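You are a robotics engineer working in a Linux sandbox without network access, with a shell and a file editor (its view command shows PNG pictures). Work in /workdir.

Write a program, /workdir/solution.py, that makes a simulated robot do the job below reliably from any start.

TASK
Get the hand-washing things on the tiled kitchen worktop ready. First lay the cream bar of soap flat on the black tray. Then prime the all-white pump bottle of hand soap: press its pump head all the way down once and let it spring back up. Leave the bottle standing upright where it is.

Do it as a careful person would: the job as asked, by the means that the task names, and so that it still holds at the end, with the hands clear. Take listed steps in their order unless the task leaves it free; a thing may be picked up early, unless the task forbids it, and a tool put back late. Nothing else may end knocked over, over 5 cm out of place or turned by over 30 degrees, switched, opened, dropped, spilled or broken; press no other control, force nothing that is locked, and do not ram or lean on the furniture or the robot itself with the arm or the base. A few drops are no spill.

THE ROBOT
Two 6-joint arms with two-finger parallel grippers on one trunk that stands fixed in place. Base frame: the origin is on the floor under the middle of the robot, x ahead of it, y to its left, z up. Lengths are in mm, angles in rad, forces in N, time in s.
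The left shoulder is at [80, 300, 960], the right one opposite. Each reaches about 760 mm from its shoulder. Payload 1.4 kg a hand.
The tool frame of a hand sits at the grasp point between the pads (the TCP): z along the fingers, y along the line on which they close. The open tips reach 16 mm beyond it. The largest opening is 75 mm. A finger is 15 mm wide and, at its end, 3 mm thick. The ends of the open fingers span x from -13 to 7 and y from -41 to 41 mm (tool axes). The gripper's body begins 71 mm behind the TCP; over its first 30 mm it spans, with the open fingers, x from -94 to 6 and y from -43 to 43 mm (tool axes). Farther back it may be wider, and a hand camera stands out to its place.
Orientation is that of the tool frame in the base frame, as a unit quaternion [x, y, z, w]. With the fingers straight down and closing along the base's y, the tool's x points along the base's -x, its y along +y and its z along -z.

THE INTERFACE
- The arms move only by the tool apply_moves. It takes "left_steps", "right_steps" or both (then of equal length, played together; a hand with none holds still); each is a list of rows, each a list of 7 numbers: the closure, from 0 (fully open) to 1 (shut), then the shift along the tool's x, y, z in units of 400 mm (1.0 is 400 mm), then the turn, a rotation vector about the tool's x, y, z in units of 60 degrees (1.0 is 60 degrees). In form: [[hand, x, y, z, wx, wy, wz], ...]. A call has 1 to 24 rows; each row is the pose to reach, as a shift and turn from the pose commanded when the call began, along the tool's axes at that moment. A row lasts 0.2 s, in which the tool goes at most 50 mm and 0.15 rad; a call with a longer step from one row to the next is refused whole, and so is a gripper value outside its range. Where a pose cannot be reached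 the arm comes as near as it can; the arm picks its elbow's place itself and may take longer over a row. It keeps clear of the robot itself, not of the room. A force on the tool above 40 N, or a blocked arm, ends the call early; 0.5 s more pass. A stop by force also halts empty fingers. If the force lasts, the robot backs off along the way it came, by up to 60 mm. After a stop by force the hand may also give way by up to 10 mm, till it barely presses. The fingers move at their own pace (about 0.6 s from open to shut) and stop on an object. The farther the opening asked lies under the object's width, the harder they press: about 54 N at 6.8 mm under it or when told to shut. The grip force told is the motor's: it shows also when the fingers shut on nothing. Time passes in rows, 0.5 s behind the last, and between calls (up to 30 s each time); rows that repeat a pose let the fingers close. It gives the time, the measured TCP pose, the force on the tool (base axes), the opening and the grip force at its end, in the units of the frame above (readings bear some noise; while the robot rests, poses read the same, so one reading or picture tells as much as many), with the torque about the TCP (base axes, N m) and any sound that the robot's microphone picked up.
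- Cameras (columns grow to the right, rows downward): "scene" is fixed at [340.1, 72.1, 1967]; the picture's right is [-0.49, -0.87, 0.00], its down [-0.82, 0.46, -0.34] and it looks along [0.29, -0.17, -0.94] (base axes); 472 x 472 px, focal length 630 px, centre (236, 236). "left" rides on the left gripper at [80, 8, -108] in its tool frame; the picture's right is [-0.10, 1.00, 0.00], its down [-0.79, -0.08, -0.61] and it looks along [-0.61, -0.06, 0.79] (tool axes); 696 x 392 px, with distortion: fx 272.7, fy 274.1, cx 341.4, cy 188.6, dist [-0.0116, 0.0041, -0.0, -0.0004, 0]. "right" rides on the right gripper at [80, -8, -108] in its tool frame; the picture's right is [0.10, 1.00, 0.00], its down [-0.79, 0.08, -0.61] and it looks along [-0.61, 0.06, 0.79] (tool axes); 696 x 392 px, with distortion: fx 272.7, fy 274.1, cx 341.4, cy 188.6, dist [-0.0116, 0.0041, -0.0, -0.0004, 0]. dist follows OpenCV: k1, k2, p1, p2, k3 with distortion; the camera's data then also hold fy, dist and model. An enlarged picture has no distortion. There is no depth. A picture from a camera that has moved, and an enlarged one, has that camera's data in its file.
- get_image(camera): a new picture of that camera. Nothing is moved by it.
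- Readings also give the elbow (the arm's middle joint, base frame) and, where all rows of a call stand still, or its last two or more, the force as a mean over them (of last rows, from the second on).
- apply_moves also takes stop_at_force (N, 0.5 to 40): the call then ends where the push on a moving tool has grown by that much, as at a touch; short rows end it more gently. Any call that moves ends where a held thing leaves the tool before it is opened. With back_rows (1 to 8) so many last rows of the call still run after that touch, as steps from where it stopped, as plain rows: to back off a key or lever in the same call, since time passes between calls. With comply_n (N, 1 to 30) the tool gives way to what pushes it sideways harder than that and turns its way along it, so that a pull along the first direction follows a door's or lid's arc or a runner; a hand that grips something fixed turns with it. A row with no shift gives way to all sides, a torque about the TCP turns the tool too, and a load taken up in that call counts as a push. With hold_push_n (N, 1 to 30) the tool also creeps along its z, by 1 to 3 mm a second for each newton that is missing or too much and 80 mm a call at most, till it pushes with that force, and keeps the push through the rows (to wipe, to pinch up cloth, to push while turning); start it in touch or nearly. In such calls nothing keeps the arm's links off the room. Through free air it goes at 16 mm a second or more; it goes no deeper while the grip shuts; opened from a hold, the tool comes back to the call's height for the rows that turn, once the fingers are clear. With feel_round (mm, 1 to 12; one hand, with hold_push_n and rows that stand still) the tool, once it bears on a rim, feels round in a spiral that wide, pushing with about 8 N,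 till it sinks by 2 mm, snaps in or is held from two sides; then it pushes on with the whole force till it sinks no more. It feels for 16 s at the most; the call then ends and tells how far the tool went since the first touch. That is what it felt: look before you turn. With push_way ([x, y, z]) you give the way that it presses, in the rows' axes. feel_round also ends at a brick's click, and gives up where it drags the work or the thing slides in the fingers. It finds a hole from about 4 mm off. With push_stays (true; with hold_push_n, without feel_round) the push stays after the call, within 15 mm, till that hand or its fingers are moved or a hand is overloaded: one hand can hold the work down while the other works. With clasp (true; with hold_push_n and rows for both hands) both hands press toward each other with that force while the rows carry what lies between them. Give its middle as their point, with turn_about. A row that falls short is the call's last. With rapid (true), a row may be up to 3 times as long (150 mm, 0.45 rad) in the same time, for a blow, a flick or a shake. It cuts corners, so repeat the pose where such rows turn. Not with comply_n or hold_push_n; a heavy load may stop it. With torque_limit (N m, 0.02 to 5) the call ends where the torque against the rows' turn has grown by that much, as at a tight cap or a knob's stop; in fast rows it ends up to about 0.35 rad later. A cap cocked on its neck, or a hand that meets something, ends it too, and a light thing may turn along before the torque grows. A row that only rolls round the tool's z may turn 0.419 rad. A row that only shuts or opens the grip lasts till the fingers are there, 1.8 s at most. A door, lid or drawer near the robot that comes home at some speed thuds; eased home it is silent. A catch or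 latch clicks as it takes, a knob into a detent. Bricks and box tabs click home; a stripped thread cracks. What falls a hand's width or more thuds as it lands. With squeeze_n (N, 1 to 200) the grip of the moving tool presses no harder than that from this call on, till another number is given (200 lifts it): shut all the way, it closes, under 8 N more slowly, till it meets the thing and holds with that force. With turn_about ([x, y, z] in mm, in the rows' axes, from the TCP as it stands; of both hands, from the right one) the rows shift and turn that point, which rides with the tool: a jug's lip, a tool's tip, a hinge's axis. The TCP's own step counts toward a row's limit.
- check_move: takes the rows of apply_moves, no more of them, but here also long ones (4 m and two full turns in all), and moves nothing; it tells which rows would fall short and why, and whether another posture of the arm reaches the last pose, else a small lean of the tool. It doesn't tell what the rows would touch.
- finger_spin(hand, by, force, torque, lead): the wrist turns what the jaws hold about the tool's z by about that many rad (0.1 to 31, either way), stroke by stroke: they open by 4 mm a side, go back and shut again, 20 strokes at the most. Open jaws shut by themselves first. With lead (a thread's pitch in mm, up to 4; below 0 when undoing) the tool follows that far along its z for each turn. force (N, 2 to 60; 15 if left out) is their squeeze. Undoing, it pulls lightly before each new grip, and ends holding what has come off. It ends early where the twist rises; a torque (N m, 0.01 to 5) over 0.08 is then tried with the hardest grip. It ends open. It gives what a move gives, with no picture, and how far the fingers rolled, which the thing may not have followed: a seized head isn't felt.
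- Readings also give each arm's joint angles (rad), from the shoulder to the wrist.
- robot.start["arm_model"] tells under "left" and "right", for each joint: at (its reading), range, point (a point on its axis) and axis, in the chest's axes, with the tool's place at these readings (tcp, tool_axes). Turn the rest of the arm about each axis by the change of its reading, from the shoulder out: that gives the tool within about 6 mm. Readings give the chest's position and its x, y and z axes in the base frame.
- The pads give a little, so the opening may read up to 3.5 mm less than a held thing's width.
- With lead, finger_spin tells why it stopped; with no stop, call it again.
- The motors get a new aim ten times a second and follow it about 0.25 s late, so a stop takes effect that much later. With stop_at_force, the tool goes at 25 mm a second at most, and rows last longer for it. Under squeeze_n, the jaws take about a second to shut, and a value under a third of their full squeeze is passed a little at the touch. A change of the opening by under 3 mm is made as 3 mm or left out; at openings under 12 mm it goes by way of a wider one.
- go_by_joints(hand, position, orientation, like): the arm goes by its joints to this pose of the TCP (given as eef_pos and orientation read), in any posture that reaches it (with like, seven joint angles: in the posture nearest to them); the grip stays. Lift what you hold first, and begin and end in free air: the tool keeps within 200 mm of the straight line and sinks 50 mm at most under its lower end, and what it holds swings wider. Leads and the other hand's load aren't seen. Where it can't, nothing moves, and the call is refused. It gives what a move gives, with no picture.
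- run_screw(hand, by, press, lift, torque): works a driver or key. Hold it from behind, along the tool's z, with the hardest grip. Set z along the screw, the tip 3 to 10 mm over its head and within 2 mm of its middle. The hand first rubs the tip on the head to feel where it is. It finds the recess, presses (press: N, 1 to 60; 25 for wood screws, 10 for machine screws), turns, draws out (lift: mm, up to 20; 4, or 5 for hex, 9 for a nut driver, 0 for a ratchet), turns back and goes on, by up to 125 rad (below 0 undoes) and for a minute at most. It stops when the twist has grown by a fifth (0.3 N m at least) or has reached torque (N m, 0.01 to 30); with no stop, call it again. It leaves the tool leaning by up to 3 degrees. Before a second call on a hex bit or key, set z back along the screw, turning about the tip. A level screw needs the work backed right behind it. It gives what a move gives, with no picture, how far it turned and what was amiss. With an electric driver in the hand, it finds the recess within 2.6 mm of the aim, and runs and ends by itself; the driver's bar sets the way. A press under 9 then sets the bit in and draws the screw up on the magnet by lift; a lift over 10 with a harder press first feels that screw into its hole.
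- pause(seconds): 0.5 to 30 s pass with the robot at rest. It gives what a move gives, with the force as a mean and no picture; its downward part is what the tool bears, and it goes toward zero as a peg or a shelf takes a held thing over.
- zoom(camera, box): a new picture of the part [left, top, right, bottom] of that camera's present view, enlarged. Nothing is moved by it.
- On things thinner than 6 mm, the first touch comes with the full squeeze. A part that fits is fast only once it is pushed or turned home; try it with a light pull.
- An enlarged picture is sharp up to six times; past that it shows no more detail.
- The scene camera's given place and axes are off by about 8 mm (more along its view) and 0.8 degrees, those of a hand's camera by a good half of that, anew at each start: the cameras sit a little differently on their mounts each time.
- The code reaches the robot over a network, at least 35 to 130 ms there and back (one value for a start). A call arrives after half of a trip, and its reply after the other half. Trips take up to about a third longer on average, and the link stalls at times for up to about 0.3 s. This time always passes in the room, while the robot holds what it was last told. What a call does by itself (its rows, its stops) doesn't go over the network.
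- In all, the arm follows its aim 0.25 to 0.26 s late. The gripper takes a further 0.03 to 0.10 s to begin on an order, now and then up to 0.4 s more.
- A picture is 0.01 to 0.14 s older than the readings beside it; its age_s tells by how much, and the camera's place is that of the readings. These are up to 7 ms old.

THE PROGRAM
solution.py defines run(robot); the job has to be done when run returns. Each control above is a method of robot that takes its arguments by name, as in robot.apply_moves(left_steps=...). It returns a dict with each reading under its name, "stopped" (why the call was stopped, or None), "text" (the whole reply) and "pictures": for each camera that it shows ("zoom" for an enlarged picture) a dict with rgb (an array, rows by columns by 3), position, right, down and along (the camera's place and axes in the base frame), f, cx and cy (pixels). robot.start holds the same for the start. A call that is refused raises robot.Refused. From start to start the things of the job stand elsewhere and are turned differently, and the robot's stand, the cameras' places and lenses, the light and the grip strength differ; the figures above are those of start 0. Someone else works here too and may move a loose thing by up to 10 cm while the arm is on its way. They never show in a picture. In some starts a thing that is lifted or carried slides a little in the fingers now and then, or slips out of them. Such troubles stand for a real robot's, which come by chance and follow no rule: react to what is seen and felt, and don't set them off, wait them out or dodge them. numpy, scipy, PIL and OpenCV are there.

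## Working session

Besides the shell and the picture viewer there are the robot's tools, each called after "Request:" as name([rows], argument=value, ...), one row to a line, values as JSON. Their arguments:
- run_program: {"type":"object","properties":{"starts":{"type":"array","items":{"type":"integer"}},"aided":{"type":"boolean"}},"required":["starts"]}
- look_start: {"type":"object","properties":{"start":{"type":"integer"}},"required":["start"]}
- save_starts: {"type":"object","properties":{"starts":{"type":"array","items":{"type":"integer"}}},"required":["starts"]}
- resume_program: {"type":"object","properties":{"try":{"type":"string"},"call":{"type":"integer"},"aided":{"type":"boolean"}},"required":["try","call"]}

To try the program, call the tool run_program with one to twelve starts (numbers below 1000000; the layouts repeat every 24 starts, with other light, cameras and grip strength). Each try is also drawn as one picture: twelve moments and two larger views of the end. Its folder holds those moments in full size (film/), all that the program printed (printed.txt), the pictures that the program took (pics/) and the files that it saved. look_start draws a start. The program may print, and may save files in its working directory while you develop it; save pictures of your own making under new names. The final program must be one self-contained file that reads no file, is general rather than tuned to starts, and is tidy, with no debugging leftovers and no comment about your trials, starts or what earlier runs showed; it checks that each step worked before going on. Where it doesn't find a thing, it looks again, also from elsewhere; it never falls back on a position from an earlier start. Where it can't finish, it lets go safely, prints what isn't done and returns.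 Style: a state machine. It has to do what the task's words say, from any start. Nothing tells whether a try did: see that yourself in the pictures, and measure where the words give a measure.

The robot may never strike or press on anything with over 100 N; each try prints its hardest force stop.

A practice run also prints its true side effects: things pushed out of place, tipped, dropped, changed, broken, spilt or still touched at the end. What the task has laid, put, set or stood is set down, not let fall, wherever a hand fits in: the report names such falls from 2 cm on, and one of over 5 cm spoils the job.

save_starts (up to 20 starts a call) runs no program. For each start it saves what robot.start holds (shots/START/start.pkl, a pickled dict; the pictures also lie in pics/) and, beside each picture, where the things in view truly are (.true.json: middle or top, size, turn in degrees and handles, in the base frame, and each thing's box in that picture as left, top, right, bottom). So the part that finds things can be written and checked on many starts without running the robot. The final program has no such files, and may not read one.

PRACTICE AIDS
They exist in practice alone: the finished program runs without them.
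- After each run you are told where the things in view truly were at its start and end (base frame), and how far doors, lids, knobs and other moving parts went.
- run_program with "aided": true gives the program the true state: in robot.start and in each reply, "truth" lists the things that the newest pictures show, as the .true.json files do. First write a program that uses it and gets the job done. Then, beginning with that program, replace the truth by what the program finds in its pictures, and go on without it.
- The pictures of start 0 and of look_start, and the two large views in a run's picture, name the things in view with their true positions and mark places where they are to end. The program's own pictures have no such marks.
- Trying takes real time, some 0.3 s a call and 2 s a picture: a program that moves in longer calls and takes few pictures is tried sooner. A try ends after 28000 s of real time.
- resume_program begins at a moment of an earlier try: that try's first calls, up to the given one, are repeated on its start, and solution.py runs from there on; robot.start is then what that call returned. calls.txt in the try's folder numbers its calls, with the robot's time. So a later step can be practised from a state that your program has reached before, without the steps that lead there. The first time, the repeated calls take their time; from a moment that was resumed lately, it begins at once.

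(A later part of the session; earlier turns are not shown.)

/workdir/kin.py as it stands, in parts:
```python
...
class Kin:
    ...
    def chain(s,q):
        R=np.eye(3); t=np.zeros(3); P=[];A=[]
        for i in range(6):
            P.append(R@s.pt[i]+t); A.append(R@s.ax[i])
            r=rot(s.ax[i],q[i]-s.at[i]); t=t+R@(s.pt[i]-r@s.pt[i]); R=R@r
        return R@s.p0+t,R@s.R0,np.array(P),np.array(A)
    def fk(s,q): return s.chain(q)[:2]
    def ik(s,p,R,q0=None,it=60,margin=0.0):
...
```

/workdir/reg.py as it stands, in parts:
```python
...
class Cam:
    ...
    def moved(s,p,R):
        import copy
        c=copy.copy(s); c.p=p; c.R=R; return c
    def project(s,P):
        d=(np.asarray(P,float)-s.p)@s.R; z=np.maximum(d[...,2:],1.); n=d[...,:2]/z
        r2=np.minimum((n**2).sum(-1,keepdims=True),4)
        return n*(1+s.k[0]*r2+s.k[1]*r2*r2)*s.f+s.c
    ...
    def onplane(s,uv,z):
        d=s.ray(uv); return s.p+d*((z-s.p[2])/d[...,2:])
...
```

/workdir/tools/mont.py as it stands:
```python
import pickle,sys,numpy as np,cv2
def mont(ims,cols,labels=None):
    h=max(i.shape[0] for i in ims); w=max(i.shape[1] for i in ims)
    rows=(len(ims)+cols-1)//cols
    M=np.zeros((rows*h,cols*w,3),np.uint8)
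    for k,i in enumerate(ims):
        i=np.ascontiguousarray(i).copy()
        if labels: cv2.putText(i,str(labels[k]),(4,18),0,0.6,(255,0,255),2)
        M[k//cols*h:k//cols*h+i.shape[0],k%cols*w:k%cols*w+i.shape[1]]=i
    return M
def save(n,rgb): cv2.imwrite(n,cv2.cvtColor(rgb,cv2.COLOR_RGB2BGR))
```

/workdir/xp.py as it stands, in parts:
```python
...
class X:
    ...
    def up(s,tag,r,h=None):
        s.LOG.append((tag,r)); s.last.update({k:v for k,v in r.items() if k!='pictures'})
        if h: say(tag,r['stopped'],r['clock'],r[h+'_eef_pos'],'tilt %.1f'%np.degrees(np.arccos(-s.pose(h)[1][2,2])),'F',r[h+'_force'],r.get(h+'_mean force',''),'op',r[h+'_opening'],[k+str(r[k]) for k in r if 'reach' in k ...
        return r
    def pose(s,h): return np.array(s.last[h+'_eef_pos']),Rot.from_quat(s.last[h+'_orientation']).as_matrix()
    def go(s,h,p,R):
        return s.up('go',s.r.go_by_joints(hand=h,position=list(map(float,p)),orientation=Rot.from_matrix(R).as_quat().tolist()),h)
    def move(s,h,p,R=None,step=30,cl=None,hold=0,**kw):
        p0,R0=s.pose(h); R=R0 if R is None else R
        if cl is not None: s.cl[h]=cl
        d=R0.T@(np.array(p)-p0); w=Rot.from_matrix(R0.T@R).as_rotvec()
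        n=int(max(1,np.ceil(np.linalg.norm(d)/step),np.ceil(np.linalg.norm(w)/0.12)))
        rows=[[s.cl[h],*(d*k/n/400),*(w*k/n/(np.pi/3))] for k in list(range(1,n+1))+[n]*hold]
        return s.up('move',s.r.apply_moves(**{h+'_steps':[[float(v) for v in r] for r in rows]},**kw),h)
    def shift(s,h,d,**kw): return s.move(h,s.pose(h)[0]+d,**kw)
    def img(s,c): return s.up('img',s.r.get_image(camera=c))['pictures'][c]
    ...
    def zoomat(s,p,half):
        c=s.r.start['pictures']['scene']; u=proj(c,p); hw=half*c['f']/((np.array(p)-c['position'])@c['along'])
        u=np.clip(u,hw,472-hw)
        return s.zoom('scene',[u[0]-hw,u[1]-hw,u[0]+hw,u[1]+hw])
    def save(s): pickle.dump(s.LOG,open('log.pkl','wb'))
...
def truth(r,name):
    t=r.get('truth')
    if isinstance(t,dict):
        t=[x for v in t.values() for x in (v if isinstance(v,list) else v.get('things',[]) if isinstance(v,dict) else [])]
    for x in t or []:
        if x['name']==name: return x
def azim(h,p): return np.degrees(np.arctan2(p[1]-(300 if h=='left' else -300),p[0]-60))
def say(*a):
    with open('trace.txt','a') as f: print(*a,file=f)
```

View /workdir/view/a.png

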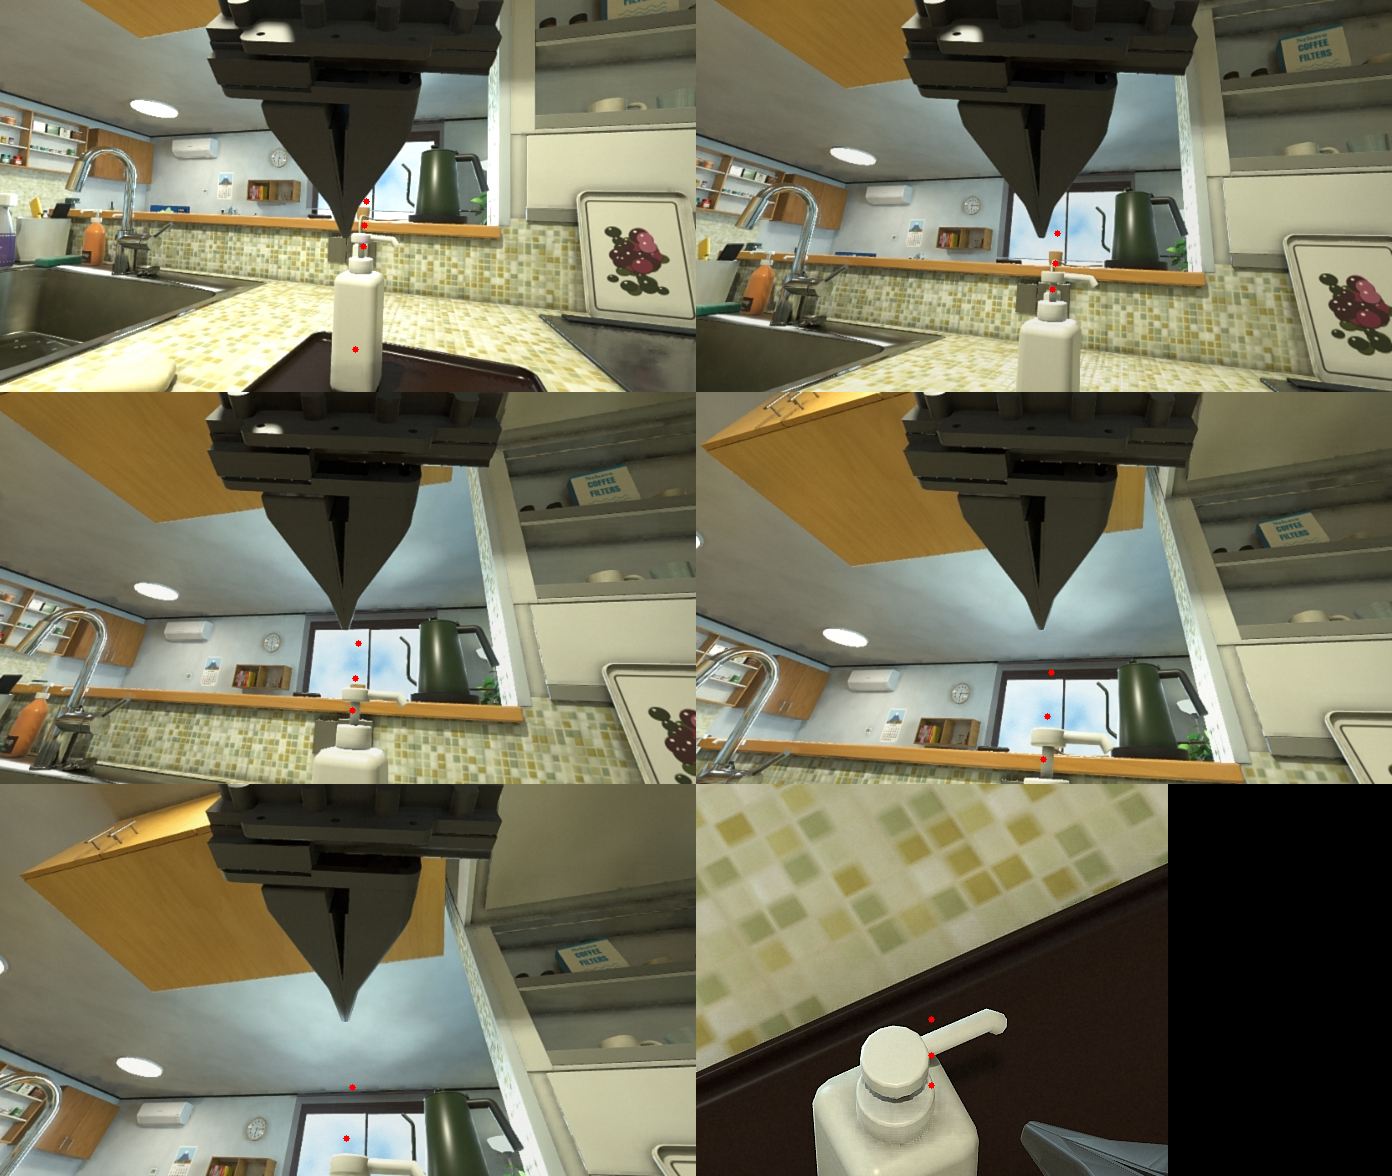

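```bash
cd /workdir; python3 - <<'E'
import sys,pickle; sys.path[:0]=['/workdir','/workdir/tools']
from reg import *; from kin import *
np.set_printoptions(precision=1,suppress=True)
L=pickle.load(open('/workdir/runs/007_start0/log.pkl','rb'))
H=[Cam(r['pictures']['right']) for t,r in L if t=='img' and 'right' in r['pictures']][-5:]
Z=[Cam(r['pictures']['zoom']) for t,r in L if t=='zoom'][-5:]
G=[r for t,r in L if t=='go'][-6:-1]
z=Z[-1]
print('head scene',z.onplane([197,268],1057),'tip',[z.onplane([329,349],zz) for zz in(1085,1100,1115)])
K=Kin(L[0][1],'right'); v=np.array([0.95,-1.33,1.27,-5.59,-0.34,2.61]); m=np.array([-1.85,-2.17,-3.96]); s=np.array([-13.4,5.11,-4.84])
head=z.onplane([197,268],1057)
for g,c,uv in zip(G,H,[(361,235),(1052-696,272),(354,690-392),(1046-696,730-392),(348,1157-784)]):
    q=np.array(g['right_joint angles'])[J]; p0,R0=K.fk(q); p1,R1=K.fk(q+np.radians(v)); p=np.array(g['right_eef_pos'])
    pm=p+p1-p0+R1@m+s; D=R1@R0.T
    cc=c.moved(pm+D@(c.p-p),D@c.R)
    print(p,'model tcp',pm,'tip',pm+R1@[0,0,16],'pred uv',np.array([695,391])-cc.project(head),'seen',uv,'depth',(head-cc.p)@cc.R[:,2],'width',272.7*22.7/((head-cc.p)@cc.R[:,2]))
E
```

```text
head scene [ 727.8 -136.7 1057. ] tip [array([ 669.6, -153.2, 1085. ]), array([ 664. , -149.4, 1100. ]), array([ 658.4, -145.6, 1115. ])]
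[ 562.2 -191.7 1057.5] model tcp [ 556.3 -175.4 1074.8] tip [ 569.1 -172.2 1065.8] pred uv [362.8 230.6] seen (361, 235) depth 308.18058199447177 width 20.086567297452387
[ 603.3 -182.9 1063.6] model tcp [ 593.5 -166.8 1083.6] tip [ 607.7 -163.3 1077.1] pred uv [359.4 267.9] seen (356, 272) depth 261.15332275104635 width 23.70366164515974
[ 632.6 -176.4 1062.5] model tcp [ 618.9 -160.7 1084.3] tip [ 634.  -157.  1080.4] pred uv [358.  291.7] seen (354, 298) depth 225.15912373018134 width 27.49295652535099
[ 662.3 -169.4 1074.9] model tcp [ 644.4 -154.1 1098.1] tip [ 659.9 -150.3 1096.9] pred uv [356.8 330.8] seen (350, 338) depth 181.75045046204374 width 34.059282847790044
[ 672.2 -167.4 1084.2] model tcp [ 650.9 -152.7 1107.7] tip [ 666.5 -149.  1108.8] pred uv [354.8 363.1] seen (348, 373) depth 158.09680274096178 width 39.155061283197846
```

```bash
cd /workdir; cat > solution.py <<'E'
import sys
sys.path.insert(0,'/workdir')
from xp import *
def run(robot):
    x=X(robot); h='right'
    pump=np.array([727.8,-136.7,1057])+[20,-15,-24]
    x.shift(h,[0,0,100],cl=1)
    az=azim(h,pump); R=pose(az,72); u=np.array([np.cos(np.radians(az)),np.sin(np.radians(az)),0])
    x.go(h,pump-u*150+[0,0,50],R)
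    x.move(h,pump-u*12+[0,0,45],R)
    x.move(h,pump-u*12+[0,0,20],R); x.img(h)
    for k in range(22):
        r=x.shift(h,[0,0,-8],hold=2); x.img(h); say('   pump',truth(x.last,'hand soap pump')['now'],truth(x.last,'hand soap bottle')['tilt'],r[h+'_torque'],r[h+'_joint angles'])
        if r['stopped'] or r[h+'_force'][2]>33: break
    x.shift(h,[0,0,8*k+40],step=12); x.img(h)
    x.move(h,pump-u*12+[0,0,35],R);x.move(h,pump-u*12+[0,0,15],R); x.img(h)
    for k in range(5):
        r=x.shift(h,[0,0,0],hold=9,hold_push_n=22,push_way=(x.pose(h)[1].T@[0,0,-1]).tolist()); x.img(h); say('   pump',truth(x.last,'hand soap pump')['now'],truth(x.last,'hand soap bottle')['tilt'],r[h+'_torque'],r[h+'_joint angles']); say([l for l in r['text'].split('\n') if not l.startswith(('left_','right_','chest'))])
    x.shift(h,[0,0,120],step=12); x.img(h)
    x.save()
E
```

```text
(no output)
```

Request:
run_program(starts=[0], aided=true)

```text
start 0: the program ran to its end; ended at 41 s after 42 calls; force stops 0; side effects: none; picture: runs/008_start0/film.png
truly, at the start (base frame, mm): bar of soap middle [654.0, 75.0, 892.0], turned -56.0 degrees; tea tray top [729.0, -204.0, 885.0], turned 86.0 degrees; hand soap pump middle [732.0, -162.0, 1050.0], slid to -0.0 (shut 0.0, open 13.0); left burner knob middle [507.0, -430.0, 780.0], turned to -0.0 degrees (shut 0.0, open 150.0); rear burner knob middle [507.0, -430.0, 700.0], turned to 0.0 degrees (shut 0.0, open 150.0); lacquer tray middle [729.0, -204.0, 889.0], turned 86.0 degrees; hand soap bottle middle [732.0, -154.0, 957.0], turned -3.0 degrees; chopstick drawer middle [702.0, -61.0, 767.0], slid to 0.0 (shut 0.0, open 400.0); right sink cupboard door middle [523.0, 448.0, 505.0], turned to 0.0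 degrees (shut 0.0, open 100.0); fish grill drawer middle [602.0, -655.0, 704.0], slid to 0.0 (shut 0.0, open 320.0)
truly, at the end (base frame, mm): bar of soap middle [654.0, 75.0, 892.0], turned -56.0 degrees; hand soap pump middle [727.0, -161.0, 1050.0], slid to -0.0 (shut 0.0, open 13.0); hand soap bottle middle [728.0, -152.0, 957.0], turned -3.0 degrees; lacquer tray middle [729.0, -204.0, 889.0], turned 86.0 degrees; chopstick drawer middle [702.0, -61.0, 767.0], slid to 0.0 (shut 0.0, open 400.0); right sink cupboard door middle [523.0, 448.0, 505.0], turned to 0.0 degrees (shut 0.0, open 100.0)
truly, parts that move: hand soap pump slides from 0 (shut) to 13 (open) mm: -0 at the start, -0 to 2.2 on the way, -0 at the end; left burner knob turns from 0 (shut) to 150 (open) degrees: -0 at the start, -0 to -0 on the way, -0 at the end; rear burner knob turns from 0 (shut) to 150 (open) degrees: 0 at the start, 0 to 0 on the way, 0 at the end; chopstick drawer slides from 0 (shut) to 400 (open) mm: 0 at the start, 0 to 0 on the way, 0 at the end; right sink cupboard door turns from 0 (shut) to 100 (open) degrees: 0 at the start, 0 to 0 on the way, 0 at the end; fish grill drawer slides from 0 (shut) to 320 (open) mm: 0 at the start, 0 to 0 on the way, 0 at the end
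```

```bash
cd /workdir; cut -c1-260 runs/008_start0/trace.txt
```

```text
move None 1.4 [398.1, -302.2, 982.3] tilt 0.4 F [-3.9, 0.3, -3.4]  op 0.0 []
go None 2.6 [603.5, -184.4, 1081.3] tilt 71.9 F [7.4, 1.7, 2.0]  op 0.0 []
move None 4.2 [732.1, -153.4, 1078.4] tilt 71.7 F [-7.2, -2.2, -3.4]  op 0.0 []
move None 5.0 [736.4, -153.6, 1069.1] tilt 74.1 F [7.2, 1.8, 3.0]  op 0.0 []
move None 6.2 [734.5, -154.3, 1053.8] tilt 72.8 F [-3.7, -0.3, 0.3] [-0.99, -0.06, 0.89] op 0.0 []
   pump -0.0 0 [-0.09, 0.03, 0.02] [0.213, 0.885, 0.0, 0.766, 0.22, 1.574, 0.003]
move None 7.4 [735.1, -153.9, 1049.1] tilt 73.2 F [0.8, 0.4, 1.7] [2.12, 0.42, 2.55] op 0.0 []
   pump -0.0 0 [-0.05, 0.04, -0.02] [0.215, 0.88, 0.0, 0.801, 0.183, 1.574, 0.003]
move None 8.7 [735.9, -153.0, 1043.0] tilt 73.5 F [-0.9, -0.3, 2.8] [1.58, 0.21, 2.25] op 0.0 []
   pump -0.0 0 [-0.04, 0.03, -0.01] [0.215, 0.874, 0.0, 0.841, 0.143, 1.574, 0.003]
move None 9.9 [737.5, -152.9, 1042.0] tilt 74.8 F [0.7, 0.4, 2.0] [2.55, 0.67, 2.82] op 0.0 []
   pump -0.0 0 [-0.02, 0.03, 0.03] [0.215, 0.867, 0.0, 0.876, 0.091, 1.574, 0.003]
move None 11.1 [739.1, -152.8, 1040.5] tilt 76.2 F [3.1, 0.6, 2.2] [4.79, 1.01, 3.56] op 0.0 []
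   pump 0.3 0 [-0.03, 0.02, -0.02] [0.215, 0.86, 0.0, 0.916, 0.037, 1.574, 0.003]
move None 12.3 [740.8, -152.8, 1039.4] tilt 77.4 F [2.4, 1.0, 3.3] [3.52, 0.76, 3.74] op 0.0 []
   pump 0.7 0 [-0.03, -0.02, -0.01] [0.213, 0.855, 0.0, 0.948, -0.012, 1.574, 0.003]
move None 13.6 [741.9, -153.2, 1038.4] tilt 78.2 F [0.9, 0.2, 3.4] [0.3, 0.16, 3.78] op 0.0 []
   pump 1.1 0 [-0.07, 0.02, -0.04] [0.213, 0.853, 0.0, 0.969, -0.044, 1.574, 0.003]
move None 14.8 [742.6, -152.9, 1037.1] tilt 79.4 F [2.0, 1.1, 3.8] [2.67, 0.75, 4.88] op 0.0 []
   pump 1.5 0 [-0.04, 0.01, 0.01] [0.213, 0.85, 0.0, 1.002, -0.094, 1.574, 0.003]
move None 16.0 [743.8, -152.5, 1035.6] tilt 80.9 F [3.5, 1.5, 4.3] [5.06, 1.1, 5.28] op 0.0 []
   pump 2.2 0 [-0.06, -0.04, -0.04] [0.213, 0.845, 0.0, 1.038, -0.154, 1.574, 0.003]
move stopped in row 3 (right hand): the arm was blocked (hand on something outside); the commanded pose is now the measured one 17.8 [745.9, -152.4, 1040.8] tilt 83.2 F [1.5, -0.5, -0.1] [2.36, 0.81, 5.0] op 0.0 []
   pump -0.0 0 [0.02, -0.12, -0.03] [0.213, 0.843, 0.0, 1.058, -0.211, 1.576, 0.003]
move stopped in row 10 (right hand): the arm was blocked; the commanded pose is now the measured one 20.9 [746.0, -152.6, 1112.3] tilt 78.5 F [5.9, 1.4, -0.3]  op 0.0 ['right hand out of reach, approached as far as the arm canrow 10 (row 10: the arm is stretch
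move None 21.9 [736.4, -153.3, 1099.0] tilt 76.0 F [-13.3, -3.0, -5.8]  op 0.0 []
move None 22.9 [732.8, -153.8, 1059.6] tilt 73.4 F [-13.7, -3.3, -4.1]  op 0.0 []
move None 25.5 [736.3, -153.4, 1014.0] tilt 75.1 F [-0.5, -0.4, 4.1] [-1.41, -0.28, 2.69] op 0.0 []
   pump -0.0 2 [0.02, 0.02, -0.05] [0.213, 0.853, 0.0, 1.019, -0.045, 1.569, 0.002]
['clock: 25.5', "right joints allow a turn about the tool's z of: [1.92, -1.92]", 'stops so far: 2']
move stopped in row 10 (right hand): the arm was blocked (hand on something outside); the commanded pose is now the measured one 28.6 [746.3, -151.0, 1014.1] tilt 85.4 F [1.6, 0.0, -0.2] [-0.14, 0.0, 6.74] op 0.0 []
   pump -0.0 5 [0.03, -0.11, -0.01] [0.213, 0.86, 0.0, 1.168, -0.377, 1.571, 0.003]
['clock: 28.6', "right joints allow a turn about the tool's z of: [1.92, -1.92]", 'stops so far: 3', 'stopped in row 10 (right hand): the arm was blocked (hand on something outside); the commanded pose is now the measured one']
move stopped in row 10 (right hand): the arm was blocked (hand on something outside); the commanded pose is now the measured one 31.8 [750.7, -150.8, 1011.1] tilt 93.0 F [0.9, 0.1, -0.1] [0.17, 0.19, 4.72] op 0.0 []
   pump -0.0 5 [-0.02, -0.09, -0.04] [0.213, 0.895, 0.0, 1.248, -0.627, 1.573, 0.003]
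['clock: 31.8', "right joints allow a turn about the tool's z of: [1.92, -1.92]", 'stops so far: 4', 'stopped in row 10 (right hand): the arm was blocked (hand on something outside); the commanded pose is now the measured one']
move stopped in row 10 (right hand): the arm was blocked (hand on something outside); the commanded pose is now the measured one 34.9 [753.4, -150.0, 1010.2] tilt 101.2 F [1.7, 1.1, -0.5] [-0.48, -0.19, 4.47] op 0.0 []
   pump -0.0 5 [-0.02, -0.05, 0.01] [0.213, 0.958, 0.0, 1.283, -0.866, 1.573, 0.003]
['clock: 34.9', "right joints allow a turn about the tool's z of: [1.92, -1.92]", 'stops so far: 5', 'stopped in row 10 (right hand): the arm was blocked (hand on something outside); the commanded pose is now the measured one']
move stopped in row 10 (right hand): the arm was blocked (hand on something outside); the commanded pose is now the measured one 38.0 [751.7, -149.5, 1009.1] tilt 109.6 F [1.1, 0.6, -0.9] [-2.49, -0.29, 4.48] op 0.0 []
   pump -0.0 4 [0.05, -0.12, -0.03] [0.215, 1.037, 0.0, 1.288, -1.096, 1.569, 0.003]
['clock: 38.0', "right joints allow a turn about the tool's z of: [1.92, -1.92]", 'stops so far: 6', 'stopped in row 10 (right hand): the arm was blocked (hand on something outside); the commanded pose is now the measured one']
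move None 40.7 [755.4, -147.8, 1112.9] tilt 108.0 F [-4.6, -1.9, -2.9]  op 0.0 []
```

```bash
cd /workdir; cat >> xp.py <<'E'
KP=np.array([80,80,80,10,10,10.])*1000
def pressrows(x,h,forces,pt=(4,0,12.),cl=1,drop=None):
    K=x.K[h]; q=np.array(x.last[h+'_joint angles'])[J]; p0,R0,P,A=K.chain(q)
    c=p0+R0@pt; Jv=np.cross(A,c-P); rows=[]
    for i,F in enumerate(forces):
        d=0 if drop is None else drop[i]
        qq=K.ik(p0-[0,0,d],R0,q)[0] if d else q
        p,R=K.fk(qq+Jv@[0,0,-F]/KP)
        rows.append([cl,*map(float,R0.T@(p-p0)/400),*map(float,Rot.from_matrix(R0.T@R).as_rotvec()/(np.pi/3))])
    return rows
def extra(r): return [l for l in r['text'].split('\n') if not l.startswith(('left_','right_','chest','clock','stops')) and 'allow a turn' not in l]
E
cat > solution.py <<'E'
import sys
sys.path.insert(0,'/workdir')
from xp import *
def run(robot):
    x=X(robot); h='right'
    pump=np.array([727.8,-136.7,1057])+[20,-15,-24]
    x.shift(h,[0,0,100],cl=1)
    az=azim(h,pump); R=pose(az,82); u=np.array([np.cos(np.radians(az)),np.sin(np.radians(az)),0])
    x.go(h,pump-u*150+[0,0,50],R)
    x.move(h,pump-u*4+[0,0,45],R)
    x.move(h,pump-u*4+[0,0,25],R,step=5,hold=2)
    x.move(h,pump-u*4+[0,0,5],R,step=5,hold=2); x.img(h)
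    F=list(np.linspace(0,18,13)[1:])+[18]*3+list(np.linspace(18,0,9)[1:])
    r=x.up('press',robot.apply_moves(right_steps=pressrows(x,h,F,drop=np.minimum(13,np.array(F)))),h); say(extra(r)); x.img(h)
    x.shift(h,[0,0,40],step=12); x.img(h); x.zoomat(pump,120)
    x.save()
E
```

```text
(no output)
```

Request:
run_program(starts=[0], aided=true)

```text
start 0: the program ran to its end; ended at 15 s after 11 calls; force stops 0; side effects: none; picture: runs/009_start0/film.png
truly, at the start (base frame, mm): bar of soap middle [654.0, 75.0, 892.0], turned -56.0 degrees; tea tray top [729.0, -204.0, 885.0], turned 86.0 degrees; hand soap pump middle [732.0, -162.0, 1050.0], slid to -0.0 (shut 0.0, open 13.0); left burner knob middle [507.0, -430.0, 780.0], turned to -0.0 degrees (shut 0.0, open 150.0); rear burner knob middle [507.0, -430.0, 700.0], turned to 0.0 degrees (shut 0.0, open 150.0); lacquer tray middle [729.0, -204.0, 889.0], turned 86.0 degrees; hand soap bottle middle [732.0, -154.0, 957.0], turned -3.0 degrees; chopstick drawer middle [702.0, -61.0, 767.0], slid to 0.0 (shut 0.0, open 400.0); right sink cupboard door middle [523.0, 448.0, 505.0], turned to 0.0 degrees (shut 0.0, open 100.0); fish grill drawer middle [602.0, -655.0, 704.0], slid to 0.0 (shut 0.0, open 320.0)
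truly, at the end (base frame, mm): bar of soap middle [654.0, 75.0, 892.0], turned -56.0 degrees; hand soap pump middle [731.0, -162.0, 1050.0], slid to -0.0 (shut 0.0, open 13.0); hand soap bottle middle [732.0, -154.0, 957.0], turned -4.0 degrees; lacquer tray middle [729.0, -204.0, 889.0], turned 86.0 degrees; chopstick drawer middle [702.0, -61.0, 767.0], slid to 0.0 (shut 0.0, open 400.0); right sink cupboard door middle [523.0, 448.0, 505.0], turned to 0.0 degrees (shut 0.0, open 100.0); kettle plug middle [1161.0, -50.0, 985.0], turned -90.0 degrees
truly, parts that move: hand soap pump slides from 0 (shut) to 13 (open) mm: -0 at the start, -0 to 0.1 on the way, -0 at the end; left burner knob turns from 0 (shut) to 150 (open) degrees: -0 at the start, -0 to -0 on the way, -0 at the end; rear burner knob turns from 0 (shut) to 150 (open) degrees: 0 at the start, 0 to 0 on the way, 0 at the end; chopstick drawer slides from 0 (shut) to 400 (open) mm: 0 at the start, 0 to 0 on the way, 0 at the end; right sink cupboard door turns from 0 (shut) to 100 (open) degrees: 0 at the start, 0 to 0 on the way, 0 at the end; fish grill drawer slides from 0 (shut) to 320 (open) mm: 0 at the start, 0 to 0 on the way, 0 at the end
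```

```bash
cd /workdir; cut -c1-360 runs/009_start0/trace.txt
```

```text
move None 1.4 [398.1, -302.6, 982.2] tilt 0.5 F [-4.1, 0.4, -3.2]  op 0.0 []
go None 2.7 [603.0, -183.4, 1081.4] tilt 81.6 F [6.5, 1.0, 1.4]  op 0.0 []
move None 4.3 [739.8, -152.9, 1084.7] tilt 82.3 F [-8.7, -2.4, -2.8]  op 0.0 []
move None 6.5 [744.9, -153.0, 1062.8] tilt 82.7 F [-0.1, 0.6, 1.1] [-1.24, 0.11, 1.42] op 0.0 []
move None 8.4 [745.2, -152.7, 1039.5] tilt 82.2 F [0.6, 0.5, 2.0] [1.91, 0.38, 2.38] op 0.0 []
press None 13.8 [747.7, -151.9, 1038.6] tilt 83.5 F [3.8, 0.9, -1.4]  op 0.0 []
[]
move None 15.2 [747.5, -151.8, 1055.1] tilt 80.4 F [-0.9, -0.4, -2.7]  op 0.0 []
```

```bash
cd /workdir; ls runs/009_start0/film runs/009_start0/pics/*png; python3 -c "
import sys,glob; sys.path.insert(0,'tools')
from mont import *
R=sorted(glob.glob('runs/009_start0/pics/*right.png'))[1:]; Z=sorted(glob.glob('runs/009_start0/film/*.png'))
save('view/b.png',mont([cv2.imread(n)[::-1,::-1,::-1][100:,150:550] for n in R]+[cv2.imread(n)[80:372,72:,::-1] for n in Z[5:11]],3))
"
```

```text
runs/009_start0/pics/000_left.png
runs/009_start0/pics/000_right.png
runs/009_start0/pics/000_scene.png
runs/009_start0/pics/007_right.png
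runs/009_start0/pics/010_right.png
runs/009_start0/pics/012_right.png
runs/009_start0/pics/013_zoom.png

runs/009_start0/film:
00_0s.png
01_0s.png
02_6s.png
03_6s.png
04_6s.png
05_6s.png
06_14s.png
07_14s.png
08_14s.png
09_14s.png
10_15s.png
11_15s.png
```

View /workdir/view/b.png

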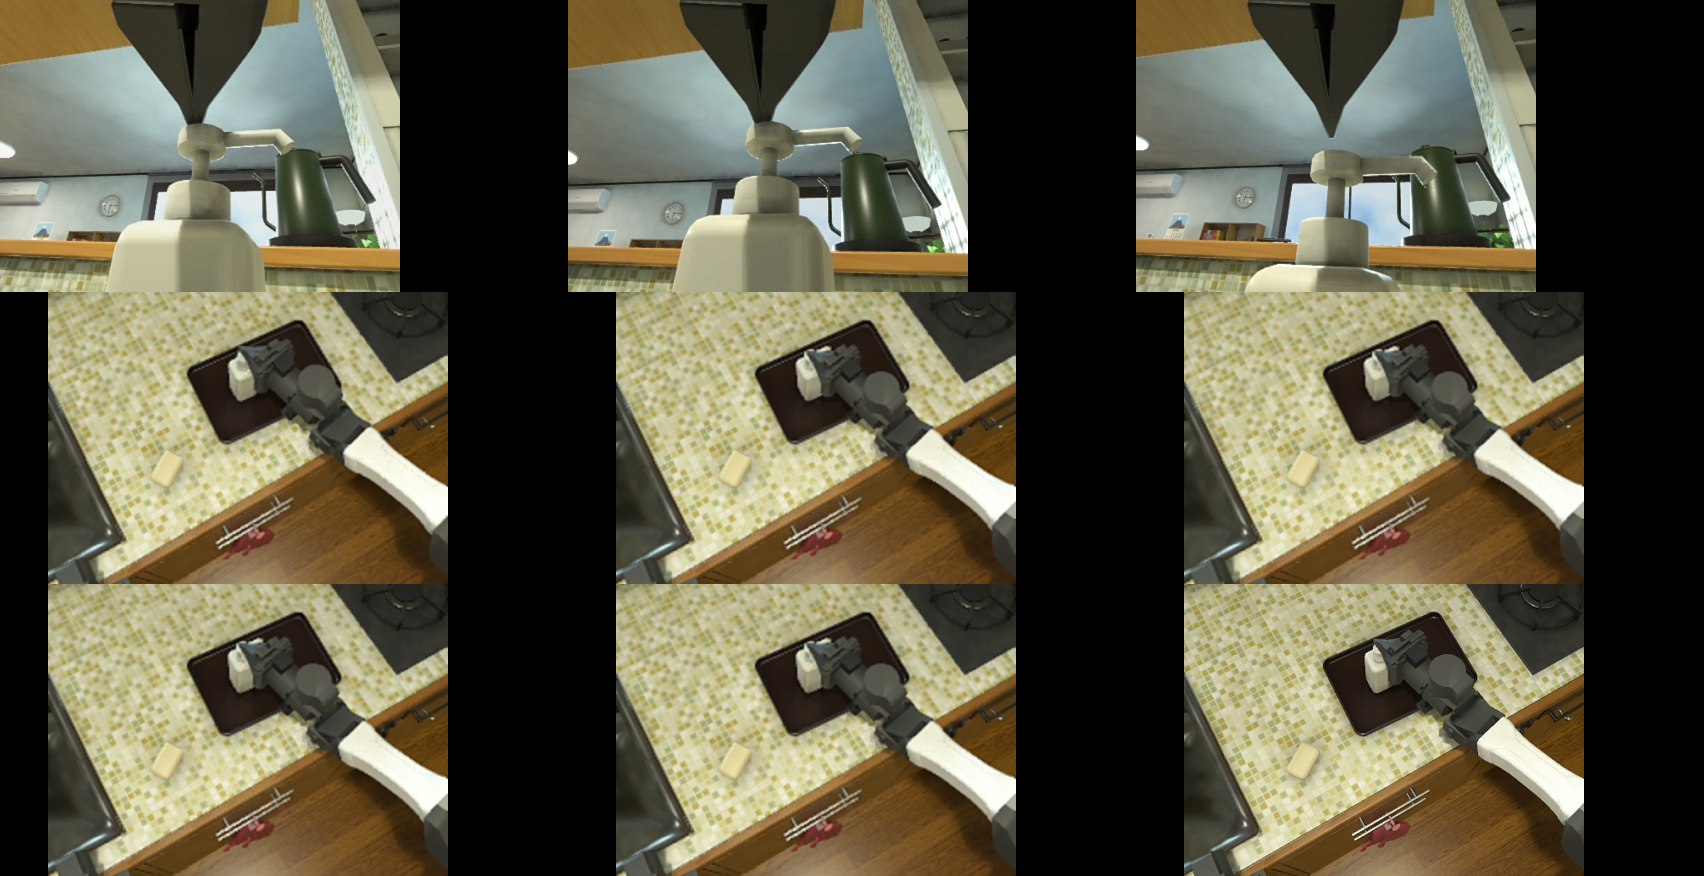

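```bash
cd /workdir; cat > solution.py <<'E'
import sys
sys.path.insert(0,'/workdir')
from xp import *
def run(robot):
    x=X(robot); h='right'
    pump=np.array([727.8,-136.7,1057])+[20,-15,-24]
    x.shift(h,[0,0,100],cl=1)
    az=azim(h,pump); R=pose(az,82); u=np.array([np.cos(np.radians(az)),np.sin(np.radians(az)),0])
    x.go(h,pump-u*150+[0,0,50],R)
    x.move(h,pump-u*4+[0,0,45],R)
    def seat():
        x.go(h,pump-u*4+[0,0,35],R)
        x.move(h,pump-u*4+[0,0,5],R,step=5,hold=2)
    def rep(r):
        say(extra(r)); x.img(h); say('   pump',truth(x.last,'hand soap pump')['now'],truth(x.last,'hand soap bottle'))
    F=list(np.linspace(0,18,13)[1:])+[18]*6
    seat(); rep(x.up('T1',robot.apply_moves(right_steps=pressrows(x,h,F,drop=np.minimum(13,np.array(F)))),h))
    seat(); rep(x.up('T2',robot.apply_moves(right_steps=pressrows(x,h,F,drop=np.minimum(13,np.array(F))),stop_at_force=12),h))
    F=list(np.linspace(0,18,21)[1:])
    seat(); rep(x.up('T4',robot.apply_moves(right_steps=pressrows(x,h,F,drop=np.minimum(13,np.array(F)))),h))
    seat(); row=pressrows(x,h,[14],drop=[13])[0]; p0,R0=x.pose(h)
    try: rep(x.go(h,p0+R0@np.array(row[1:4])*400,R0@Rot.from_rotvec(np.array(row[4:])*np.pi/3).as_matrix()))
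    except robot.Refused as e: say(e)
    rep(x.up('pause',robot.pause(seconds=1),h))
    x.save()
E
```

```text
(no output)
```

Request:
run_program(starts=[0], aided=true)

```text
start 0: the program ran to its end; ended at 36 s after 21 calls; force stops 0; side effects: hand soap pump is still touched; picture: runs/010_start0/film.png
truly, at the start (base frame, mm): bar of soap middle [654.0, 75.0, 892.0], turned -56.0 degrees; tea tray top [729.0, -204.0, 885.0], turned 86.0 degrees; hand soap pump middle [732.0, -162.0, 1050.0], slid to -0.0 (shut 0.0, open 13.0); left burner knob middle [507.0, -430.0, 780.0], turned to -0.0 degrees (shut 0.0, open 150.0); rear burner knob middle [507.0, -430.0, 700.0], turned to 0.0 degrees (shut 0.0, open 150.0); lacquer tray middle [729.0, -204.0, 889.0], turned 86.0 degrees; hand soap bottle middle [732.0, -154.0, 957.0], turned -3.0 degrees; chopstick drawer middle [702.0, -61.0, 767.0], slid to 0.0 (shut 0.0, open 400.0); right sink cupboard door middle [523.0, 448.0, 505.0], turned to 0.0 degrees (shut 0.0, open 100.0); fish grill drawer middle [602.0, -655.0, 704.0], slid to 0.0 (shut 0.0, open 320.0)
truly, at the end (base frame, mm): bar of soap middle [654.0, 75.0, 892.0], turned -56.0 degrees; hand soap pump middle [732.0, -161.0, 1041.0], slid to 9.4 (shut 0.0, open 13.0); hand soap bottle middle [733.0, -153.0, 957.0], turned -4.0 degrees; lacquer tray middle [729.0, -204.0, 889.0], turned 86.0 degrees; chopstick drawer middle [702.0, -61.0, 767.0], slid to 0.0 (shut 0.0, open 400.0); right sink cupboard door middle [523.0, 448.0, 505.0], turned to 0.0 degrees (shut 0.0, open 100.0); left burner knob middle [507.0, -430.0, 780.0], turned to -0.0 degrees (shut 0.0, open 150.0); kettle plug middle [1161.0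, -50.0, 985.0], turned -90.0 degrees
truly, parts that move: hand soap pump slides from 0 (shut) to 13 (open) mm: -0 at the start, -0 to 9.4 on the way, 9.4 at the end; left burner knob turns from 0 (shut) to 150 (open) degrees: -0 at the start, -0 to -0 on the way, -0 at the end; rear burner knob turns from 0 (shut) to 150 (open) degrees: 0 at the start, 0 to 0 on the way, 0 at the end; chopstick drawer slides from 0 (shut) to 400 (open) mm: 0 at the start, 0 to 0 on the way, 0 at the end; right sink cupboard door turns from 0 (shut) to 100 (open) degrees: 0 at the start, 0 to 0 on the way, 0 at the end; fish grill drawer slides from 0 (shut) to 320 (open) mm: 0 at the start, 0 to 0 on the way, 0 at the end
```

```bash
cd /workdir; cut -c1-360 runs/010_start0/trace.txt
```

```text
move None 1.4 [398.1, -302.6, 982.2] tilt 0.5 F [-4.1, 0.4, -3.2]  op 0.0 []
go None 2.7 [603.0, -183.4, 1081.4] tilt 81.6 F [6.5, 1.0, 1.4]  op 0.0 []
move None 4.3 [739.8, -152.9, 1084.7] tilt 82.3 F [-8.7, -2.4, -2.8]  op 0.0 []
go None 5.1 [742.7, -153.9, 1074.3] tilt 82.1 F [1.8, 0.6, 2.3]  op 0.0 []
move None 7.7 [743.8, -152.9, 1042.4] tilt 82.6 F [0.6, -0.4, 1.4] [0.95, 0.04, 1.81] op 0.0 []
T1 stopped in row 18 (right hand): the arm was blocked (hand on something outside); the commanded pose is now the measured one 12.3 [748.8, -151.1, 1041.8] tilt 86.5 F [-10.5, -2.7, 0.7] [-2.63, -1.02, 18.04] op 0.0 []
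['stopped in row 18 (right hand): the arm was blocked (hand on something outside); the commanded pose is now the measured one']
   pump 1.0 {'name': 'hand soap bottle', 'centre': [732.0, -154.0, 957.0], 'size': [50.0, 50.0, 144.0], 'yaw': -4.0, 'tilt': 0, 'foot_top_z': [885.0, 1029.0]}
go None 13.3 [745.3, -153.1, 1046.0] tilt 79.9 F [-4.7, -0.8, -4.6]  op 0.0 []
move None 14.7 [743.6, -152.0, 1053.2] tilt 83.5 F [6.8, 2.0, 1.4] [9.04, 1.79, 1.12] op 0.0 []
T2 stopped in row 8 (right hand): the force on the tool changed by as much as was asked; the commanded pose now lies on the row's line, as far along as the tool got 22.4 [742.8, -152.7, 1037.4] tilt 82.8 F [-0.5, 0.6, 1.4]  op 0.0 []
["stopped in row 8 (right hand): the force on the tool changed by as much as was asked; the commanded pose now lies on the row's line, as far along as the tool got"]
   pump 0.6 {'name': 'hand soap bottle', 'centre': [732.0, -154.0, 957.0], 'size': [50.0, 50.0, 144.0], 'yaw': -4.0, 'tilt': 0, 'foot_top_z': [885.0, 1029.0]}
go None 23.3 [745.7, -153.1, 1062.7] tilt 81.8 F [11.7, 2.5, 1.8]  op 0.0 []
move None 25.3 [743.3, -152.8, 1044.2] tilt 82.0 F [2.4, -0.1, 1.6] [3.29, 0.82, 1.58] op 0.0 []
T4 stopped in row 20 (right hand): the arm was blocked (hand on something outside); the commanded pose is now the measured one 30.7 [746.6, -152.1, 1043.3] tilt 85.4 F [-3.7, -1.6, 0.7]  op 0.0 []
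['stopped in row 20 (right hand): the arm was blocked (hand on something outside); the commanded pose is now the measured one']
   pump -0.0 {'name': 'hand soap bottle', 'centre': [732.0, -154.0, 957.0], 'size': [50.0, 50.0, 144.0], 'yaw': -4.0, 'tilt': 0, 'foot_top_z': [885.0, 1029.0]}
go None 31.6 [744.7, -152.2, 1051.6] tilt 80.3 F [-6.5, -1.5, -3.6]  op 0.0 []
move None 33.2 [744.7, -152.0, 1047.3] tilt 82.8 F [6.2, 1.2, 1.0] [8.36, 1.41, 0.99] op 0.0 []
go None 34.1 [740.3, -152.8, 1023.8] tilt 80.1 F [0.5, 0.2, 12.6]  op 0.0 []
[]
   pump 9.2 {'name': 'hand soap bottle', 'centre': [732.0, -154.0, 957.0], 'size': [50.0, 50.0, 144.0], 'yaw': -4.0, 'tilt': 0, 'foot_top_z': [885.0, 1029.0]}
pause None 35.7 [741.5, -152.9, 1022.8] tilt 80.4 F [-3.4, -1.4, 13.7] [-3.89, -0.82, 13.2] op 0.0 []
[]
   pump 9.4 {'name': 'hand soap bottle', 'centre': [733.0, -153.0, 957.0], 'size': [50.0, 50.0, 144.0], 'yaw': -4.0, 'tilt': 0, 'foot_top_z': [885.0, 1029.0]}
```

```bash
cd /workdir; cat > solution.py <<'E'
import sys
sys.path.insert(0,'/workdir')
from xp import *
def run(robot):
    x=X(robot); h='right'
    pump=np.array([727.8,-136.7,1057])+[20,-15,-24]
    x.shift(h,[0,0,100],cl=1)
    az=azim(h,pump); R=pose(az,82); u=np.array([np.cos(np.radians(az)),np.sin(np.radians(az)),0])
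    x.go(h,pump-u*150+[0,0,50],R)
    x.move(h,pump-u*4+[0,0,45],R)
    def seat():
        x.move(h,pump-u*4+[0,0,45],R,step=10,hold=2)
        x.move(h,pump-u*4+[0,0,25],R,step=10,hold=2)
        x.move(h,pump-u*4+[0,0,3],R,step=5,hold=2)
    def rep(r):
        say(extra(r)); x.img(h); say('   pump',truth(x.last,'hand soap pump')['now'],truth(x.last,'hand soap bottle')['tilt'])
    F=list(np.linspace(0,18,13)[1:])+[18]*6
    seat(); way=(x.pose(h)[1].T@[0,0,-1]).tolist()
    rep(x.up('T1',robot.apply_moves(right_steps=pressrows(x,h,F,drop=np.minimum(13,np.array(F))),hold_push_n=18,push_way=way,push_stays=True),h))
    rep(x.up('pause',robot.pause(seconds=1),h))
    seat()
    rep(x.up('T2',robot.apply_moves(right_steps=[[1,0,0,0,0,0,0]]*15,hold_push_n=18,push_way=way,push_stays=True),h))
    rep(x.up('pause',robot.pause(seconds=2),h))
    F=list(np.linspace(0,30,19)[1:])
    seat(); rows=pressrows(x,h,F,drop=np.minimum(13,np.array(F)))
    back=[[1,*(np.array(rows[-1][1:4])-np.array(way)*k*10/400).tolist(),*rows[-1][4:]] for k in(1,2,3)]
    rep(x.up('T3',robot.apply_moves(right_steps=rows+back,stop_at_force=25,back_rows=3),h))
    seat(); x.shift(h,[0,0,50]); x.shift(h,-u*120); x.zoomat([729,-190,885],100)
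    x.save()
E
```

```text
(no output)
```

Request:
run_program(starts=[0], aided=true)

```text
start 0: the program ran to its end; ended at 54 s after 28 calls; force stops 0; side effects: none; picture: runs/011_start0/film.png
truly, at the start (base frame, mm): bar of soap middle [654.0, 75.0, 892.0], turned -56.0 degrees; tea tray top [729.0, -204.0, 885.0], turned 86.0 degrees; hand soap pump middle [732.0, -162.0, 1050.0], slid to -0.0 (shut 0.0, open 13.0); left burner knob middle [507.0, -430.0, 780.0], turned to -0.0 degrees (shut 0.0, open 150.0); rear burner knob middle [507.0, -430.0, 700.0], turned to 0.0 degrees (shut 0.0, open 150.0); lacquer tray middle [729.0, -204.0, 889.0], turned 86.0 degrees; hand soap bottle middle [732.0, -154.0, 957.0], turned -3.0 degrees; chopstick drawer middle [702.0, -61.0, 767.0], slid to 0.0 (shut 0.0, open 400.0); right sink cupboard door middle [523.0, 448.0, 505.0], turned to 0.0 degrees (shut 0.0, open 100.0); fish grill drawer middle [602.0, -655.0, 704.0], slid to 0.0 (shut 0.0, open 320.0)
truly, at the end (base frame, mm): bar of soap middle [654.0, 75.0, 892.0], turned -56.0 degrees; tea tray top [729.0, -204.0, 885.0], turned 86.0 degrees; hand soap pump middle [729.0, -155.0, 1050.0], slid to -0.0 (shut 0.0, open 13.0); hand soap bottle middle [730.0, -147.0, 957.0], turned -6.0 degrees; lacquer tray middle [729.0, -204.0, 889.0], turned 86.0 degrees; chopstick drawer middle [702.0, -61.0, 767.0], slid to 0.0 (shut 0.0, open 400.0); right sink cupboard door middle [523.0, 448.0, 505.0], turned to 0.0 degrees (shut 0.0, open 100.0)
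truly, parts that move: hand soap pump slides from 0 (shut) to 13 (open) mm: -0 at the start, -0 to 1.7 on the way, -0 at the end; left burner knob turns from 0 (shut) to 150 (open) degrees: -0 at the start, -0 to -0 on the way, -0 at the end; rear burner knob turns from 0 (shut) to 150 (open) degrees: 0 at the start, 0 to 0 on the way, 0 at the end; chopstick drawer slides from 0 (shut) to 400 (open) mm: 0 at the start, 0 to 0 on the way, 0 at the end; right sink cupboard door turns from 0 (shut) to 100 (open) degrees: 0 at the start, 0 to 0 on the way, 0 at the end; fish grill drawer slides from 0 (shut) to 320 (open) mm: 0 at the start, 0 to 0 on the way, 0 at the end
```

```bash
cd /workdir; cut -c1-360 runs/011_start0/trace.txt | grep -v ^move\ None
```

```text
go None 2.8 [602.9, -183.1, 1080.3] tilt 81.7 F [7.7, 1.2, 0.3]  op 0.0 []
T1 stopped in row 14 (right hand): the arm was blocked (hand on something outside); the commanded pose is now the measured one 12.5 [746.7, -152.1, 1031.1] tilt 92.1 F [-17.9, -3.0, 0.4] [-5.19, -1.28, 20.49] op 0.0 []
['stopped in row 14 (right hand): the arm was blocked (hand on something outside); the commanded pose is now the measured one']
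   pump 1.7 4
pause None 14.2 [754.0, -151.0, 1035.4] tilt 91.9 F [0.7, 0.4, 0.3] [-0.1, 0.19, 0.29] op 0.0 []
[]
   pump 1.6 5
T2 stopped in row 15 (right hand): the arm was blocked (hand on something outside); the commanded pose is now the measured one 23.0 [752.4, -151.5, 1040.6] tilt 93.7 F [1.3, -0.3, -0.3] [0.78, 0.12, 4.39] op 0.0 []
['stopped in row 15 (right hand): the arm was blocked (hand on something outside); the commanded pose is now the measured one']
   pump -0.0 0
pause None 25.6 [752.3, -151.4, 1040.0] tilt 93.6 F [1.2, 0.3, -0.1] [0.8, 0.19, -0.3] op 0.0 []
[]
   pump -0.0 0
T3 stopped in row 15 (right hand): the arm was blocked (hand on something outside); the commanded pose is now the measured one 44.8 [740.7, -149.5, 1033.0] tilt 85.2 F [-12.0, -3.4, 1.1]  op 0.0 []
['stopped in row 15 (right hand): the arm was blocked (hand on something outside); the commanded pose is now the measured one']
   pump 0.0 4
```

```bash
cd /workdir; cat >> xp.py <<'E'
def pathrows(x,h,items,pt=(4,0,14.),cl=1):
    """items: (shift, force down)"""
    K=x.K[h]; q=np.array(x.last[h+'_joint angles'])[J]; p0,R0=K.fk(q); rows=[]
    for d,F in items:
        q=K.ik(p0+d,R0,q)[0]; p,R,P,A=K.chain(q); Jv=np.cross(A,p+R@pt-P)
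        p,R=K.fk(q+Jv@[0,0,-F]/KP)
        rows.append([cl,*map(float,R0.T@(p-p0)/400),*map(float,Rot.from_matrix(R0.T@R).as_rotvec()/(np.pi/3))])
    return rows
E
cat > solution.py <<'E'
import sys
sys.path.insert(0,'/workdir')
from xp import *
def run(robot):
    x=X(robot); h='right'
    x.shift(h,[0,0,100],cl=1)
    def rep(r):
        say(extra(r)); x.img(h); say('   pump',truth(x.last,'hand soap pump')['now'],truth(x.last,'hand soap bottle'))
    for t,off in((82,[20,-15,-24]),(66,[13,-16,-19])):
        pump=np.array([727.8,-136.7,1057])+off
        az=azim(h,pump); R=pose(az,t); u=np.array([np.cos(np.radians(az)),np.sin(np.radians(az)),0])
        b=0 if t>70 else 12
        x.go(h,pump-u*150+[0,0,50],R)
        x.move(h,pump-u*b+[0,0,30],R,step=15,hold=2)
        x.move(h,pump-u*b+[0,0,3],R,step=5,hold=2); x.img(h)
        F=[3,6,9,12,15,18]+list(range(19,37))
        rows=pressrows(x,h,F,drop=np.minimum(13,np.array(F)))
        r=x.up('A',robot.apply_moves(right_steps=rows),h); rep(r)
        for f,w in zip(F,rows): say(f,np.linalg.norm(w[1:4])*400,np.linalg.norm(w[4:])*np.pi/3) if f>20 else 0
        x.shift(h,[0,0,40]); x.shift(h,-u*120)
    x.go(h,[400,-300,1000],pose(0,30))
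    h='left'; x.shift(h,[0,0,100],cl=1)
    for F in(3.5,8,14):
        x.img('scene'); c=np.array(truth(x.last,'bar of soap')['centre'])+[-9,7,16]
        az=azim(h,c); R=pose(az,47); tip=np.array([4,0,16.]); u=np.array([np.cos(np.radians(az)),np.sin(np.radians(az)),0])
        x.go(h,c+[0,0,50]-R@tip,R); x.move(h,c+[0,0,25]-R@tip,R,hold=2); x.move(h,c+[0,0,7]-R@tip,R,step=5,hold=2); x.img(h)
        it=[(u*0,F*k/5) for k in range(1,6)]+[(-u*k*3.,F) for k in range(1,13)]+[(-u*36,F*k/5) for k in (5,4,3,2,1,0)]
        x.up('B',robot.apply_moves(left_steps=pathrows(x,h,it)),h); x.img(h); say(F,truth(x.last,'bar of soap'))
        x.shift(h,[0,0,60]); x.go(h,[450,250,1000],pose(0,30))
    x.save()
E
```

```text
(no output)
```

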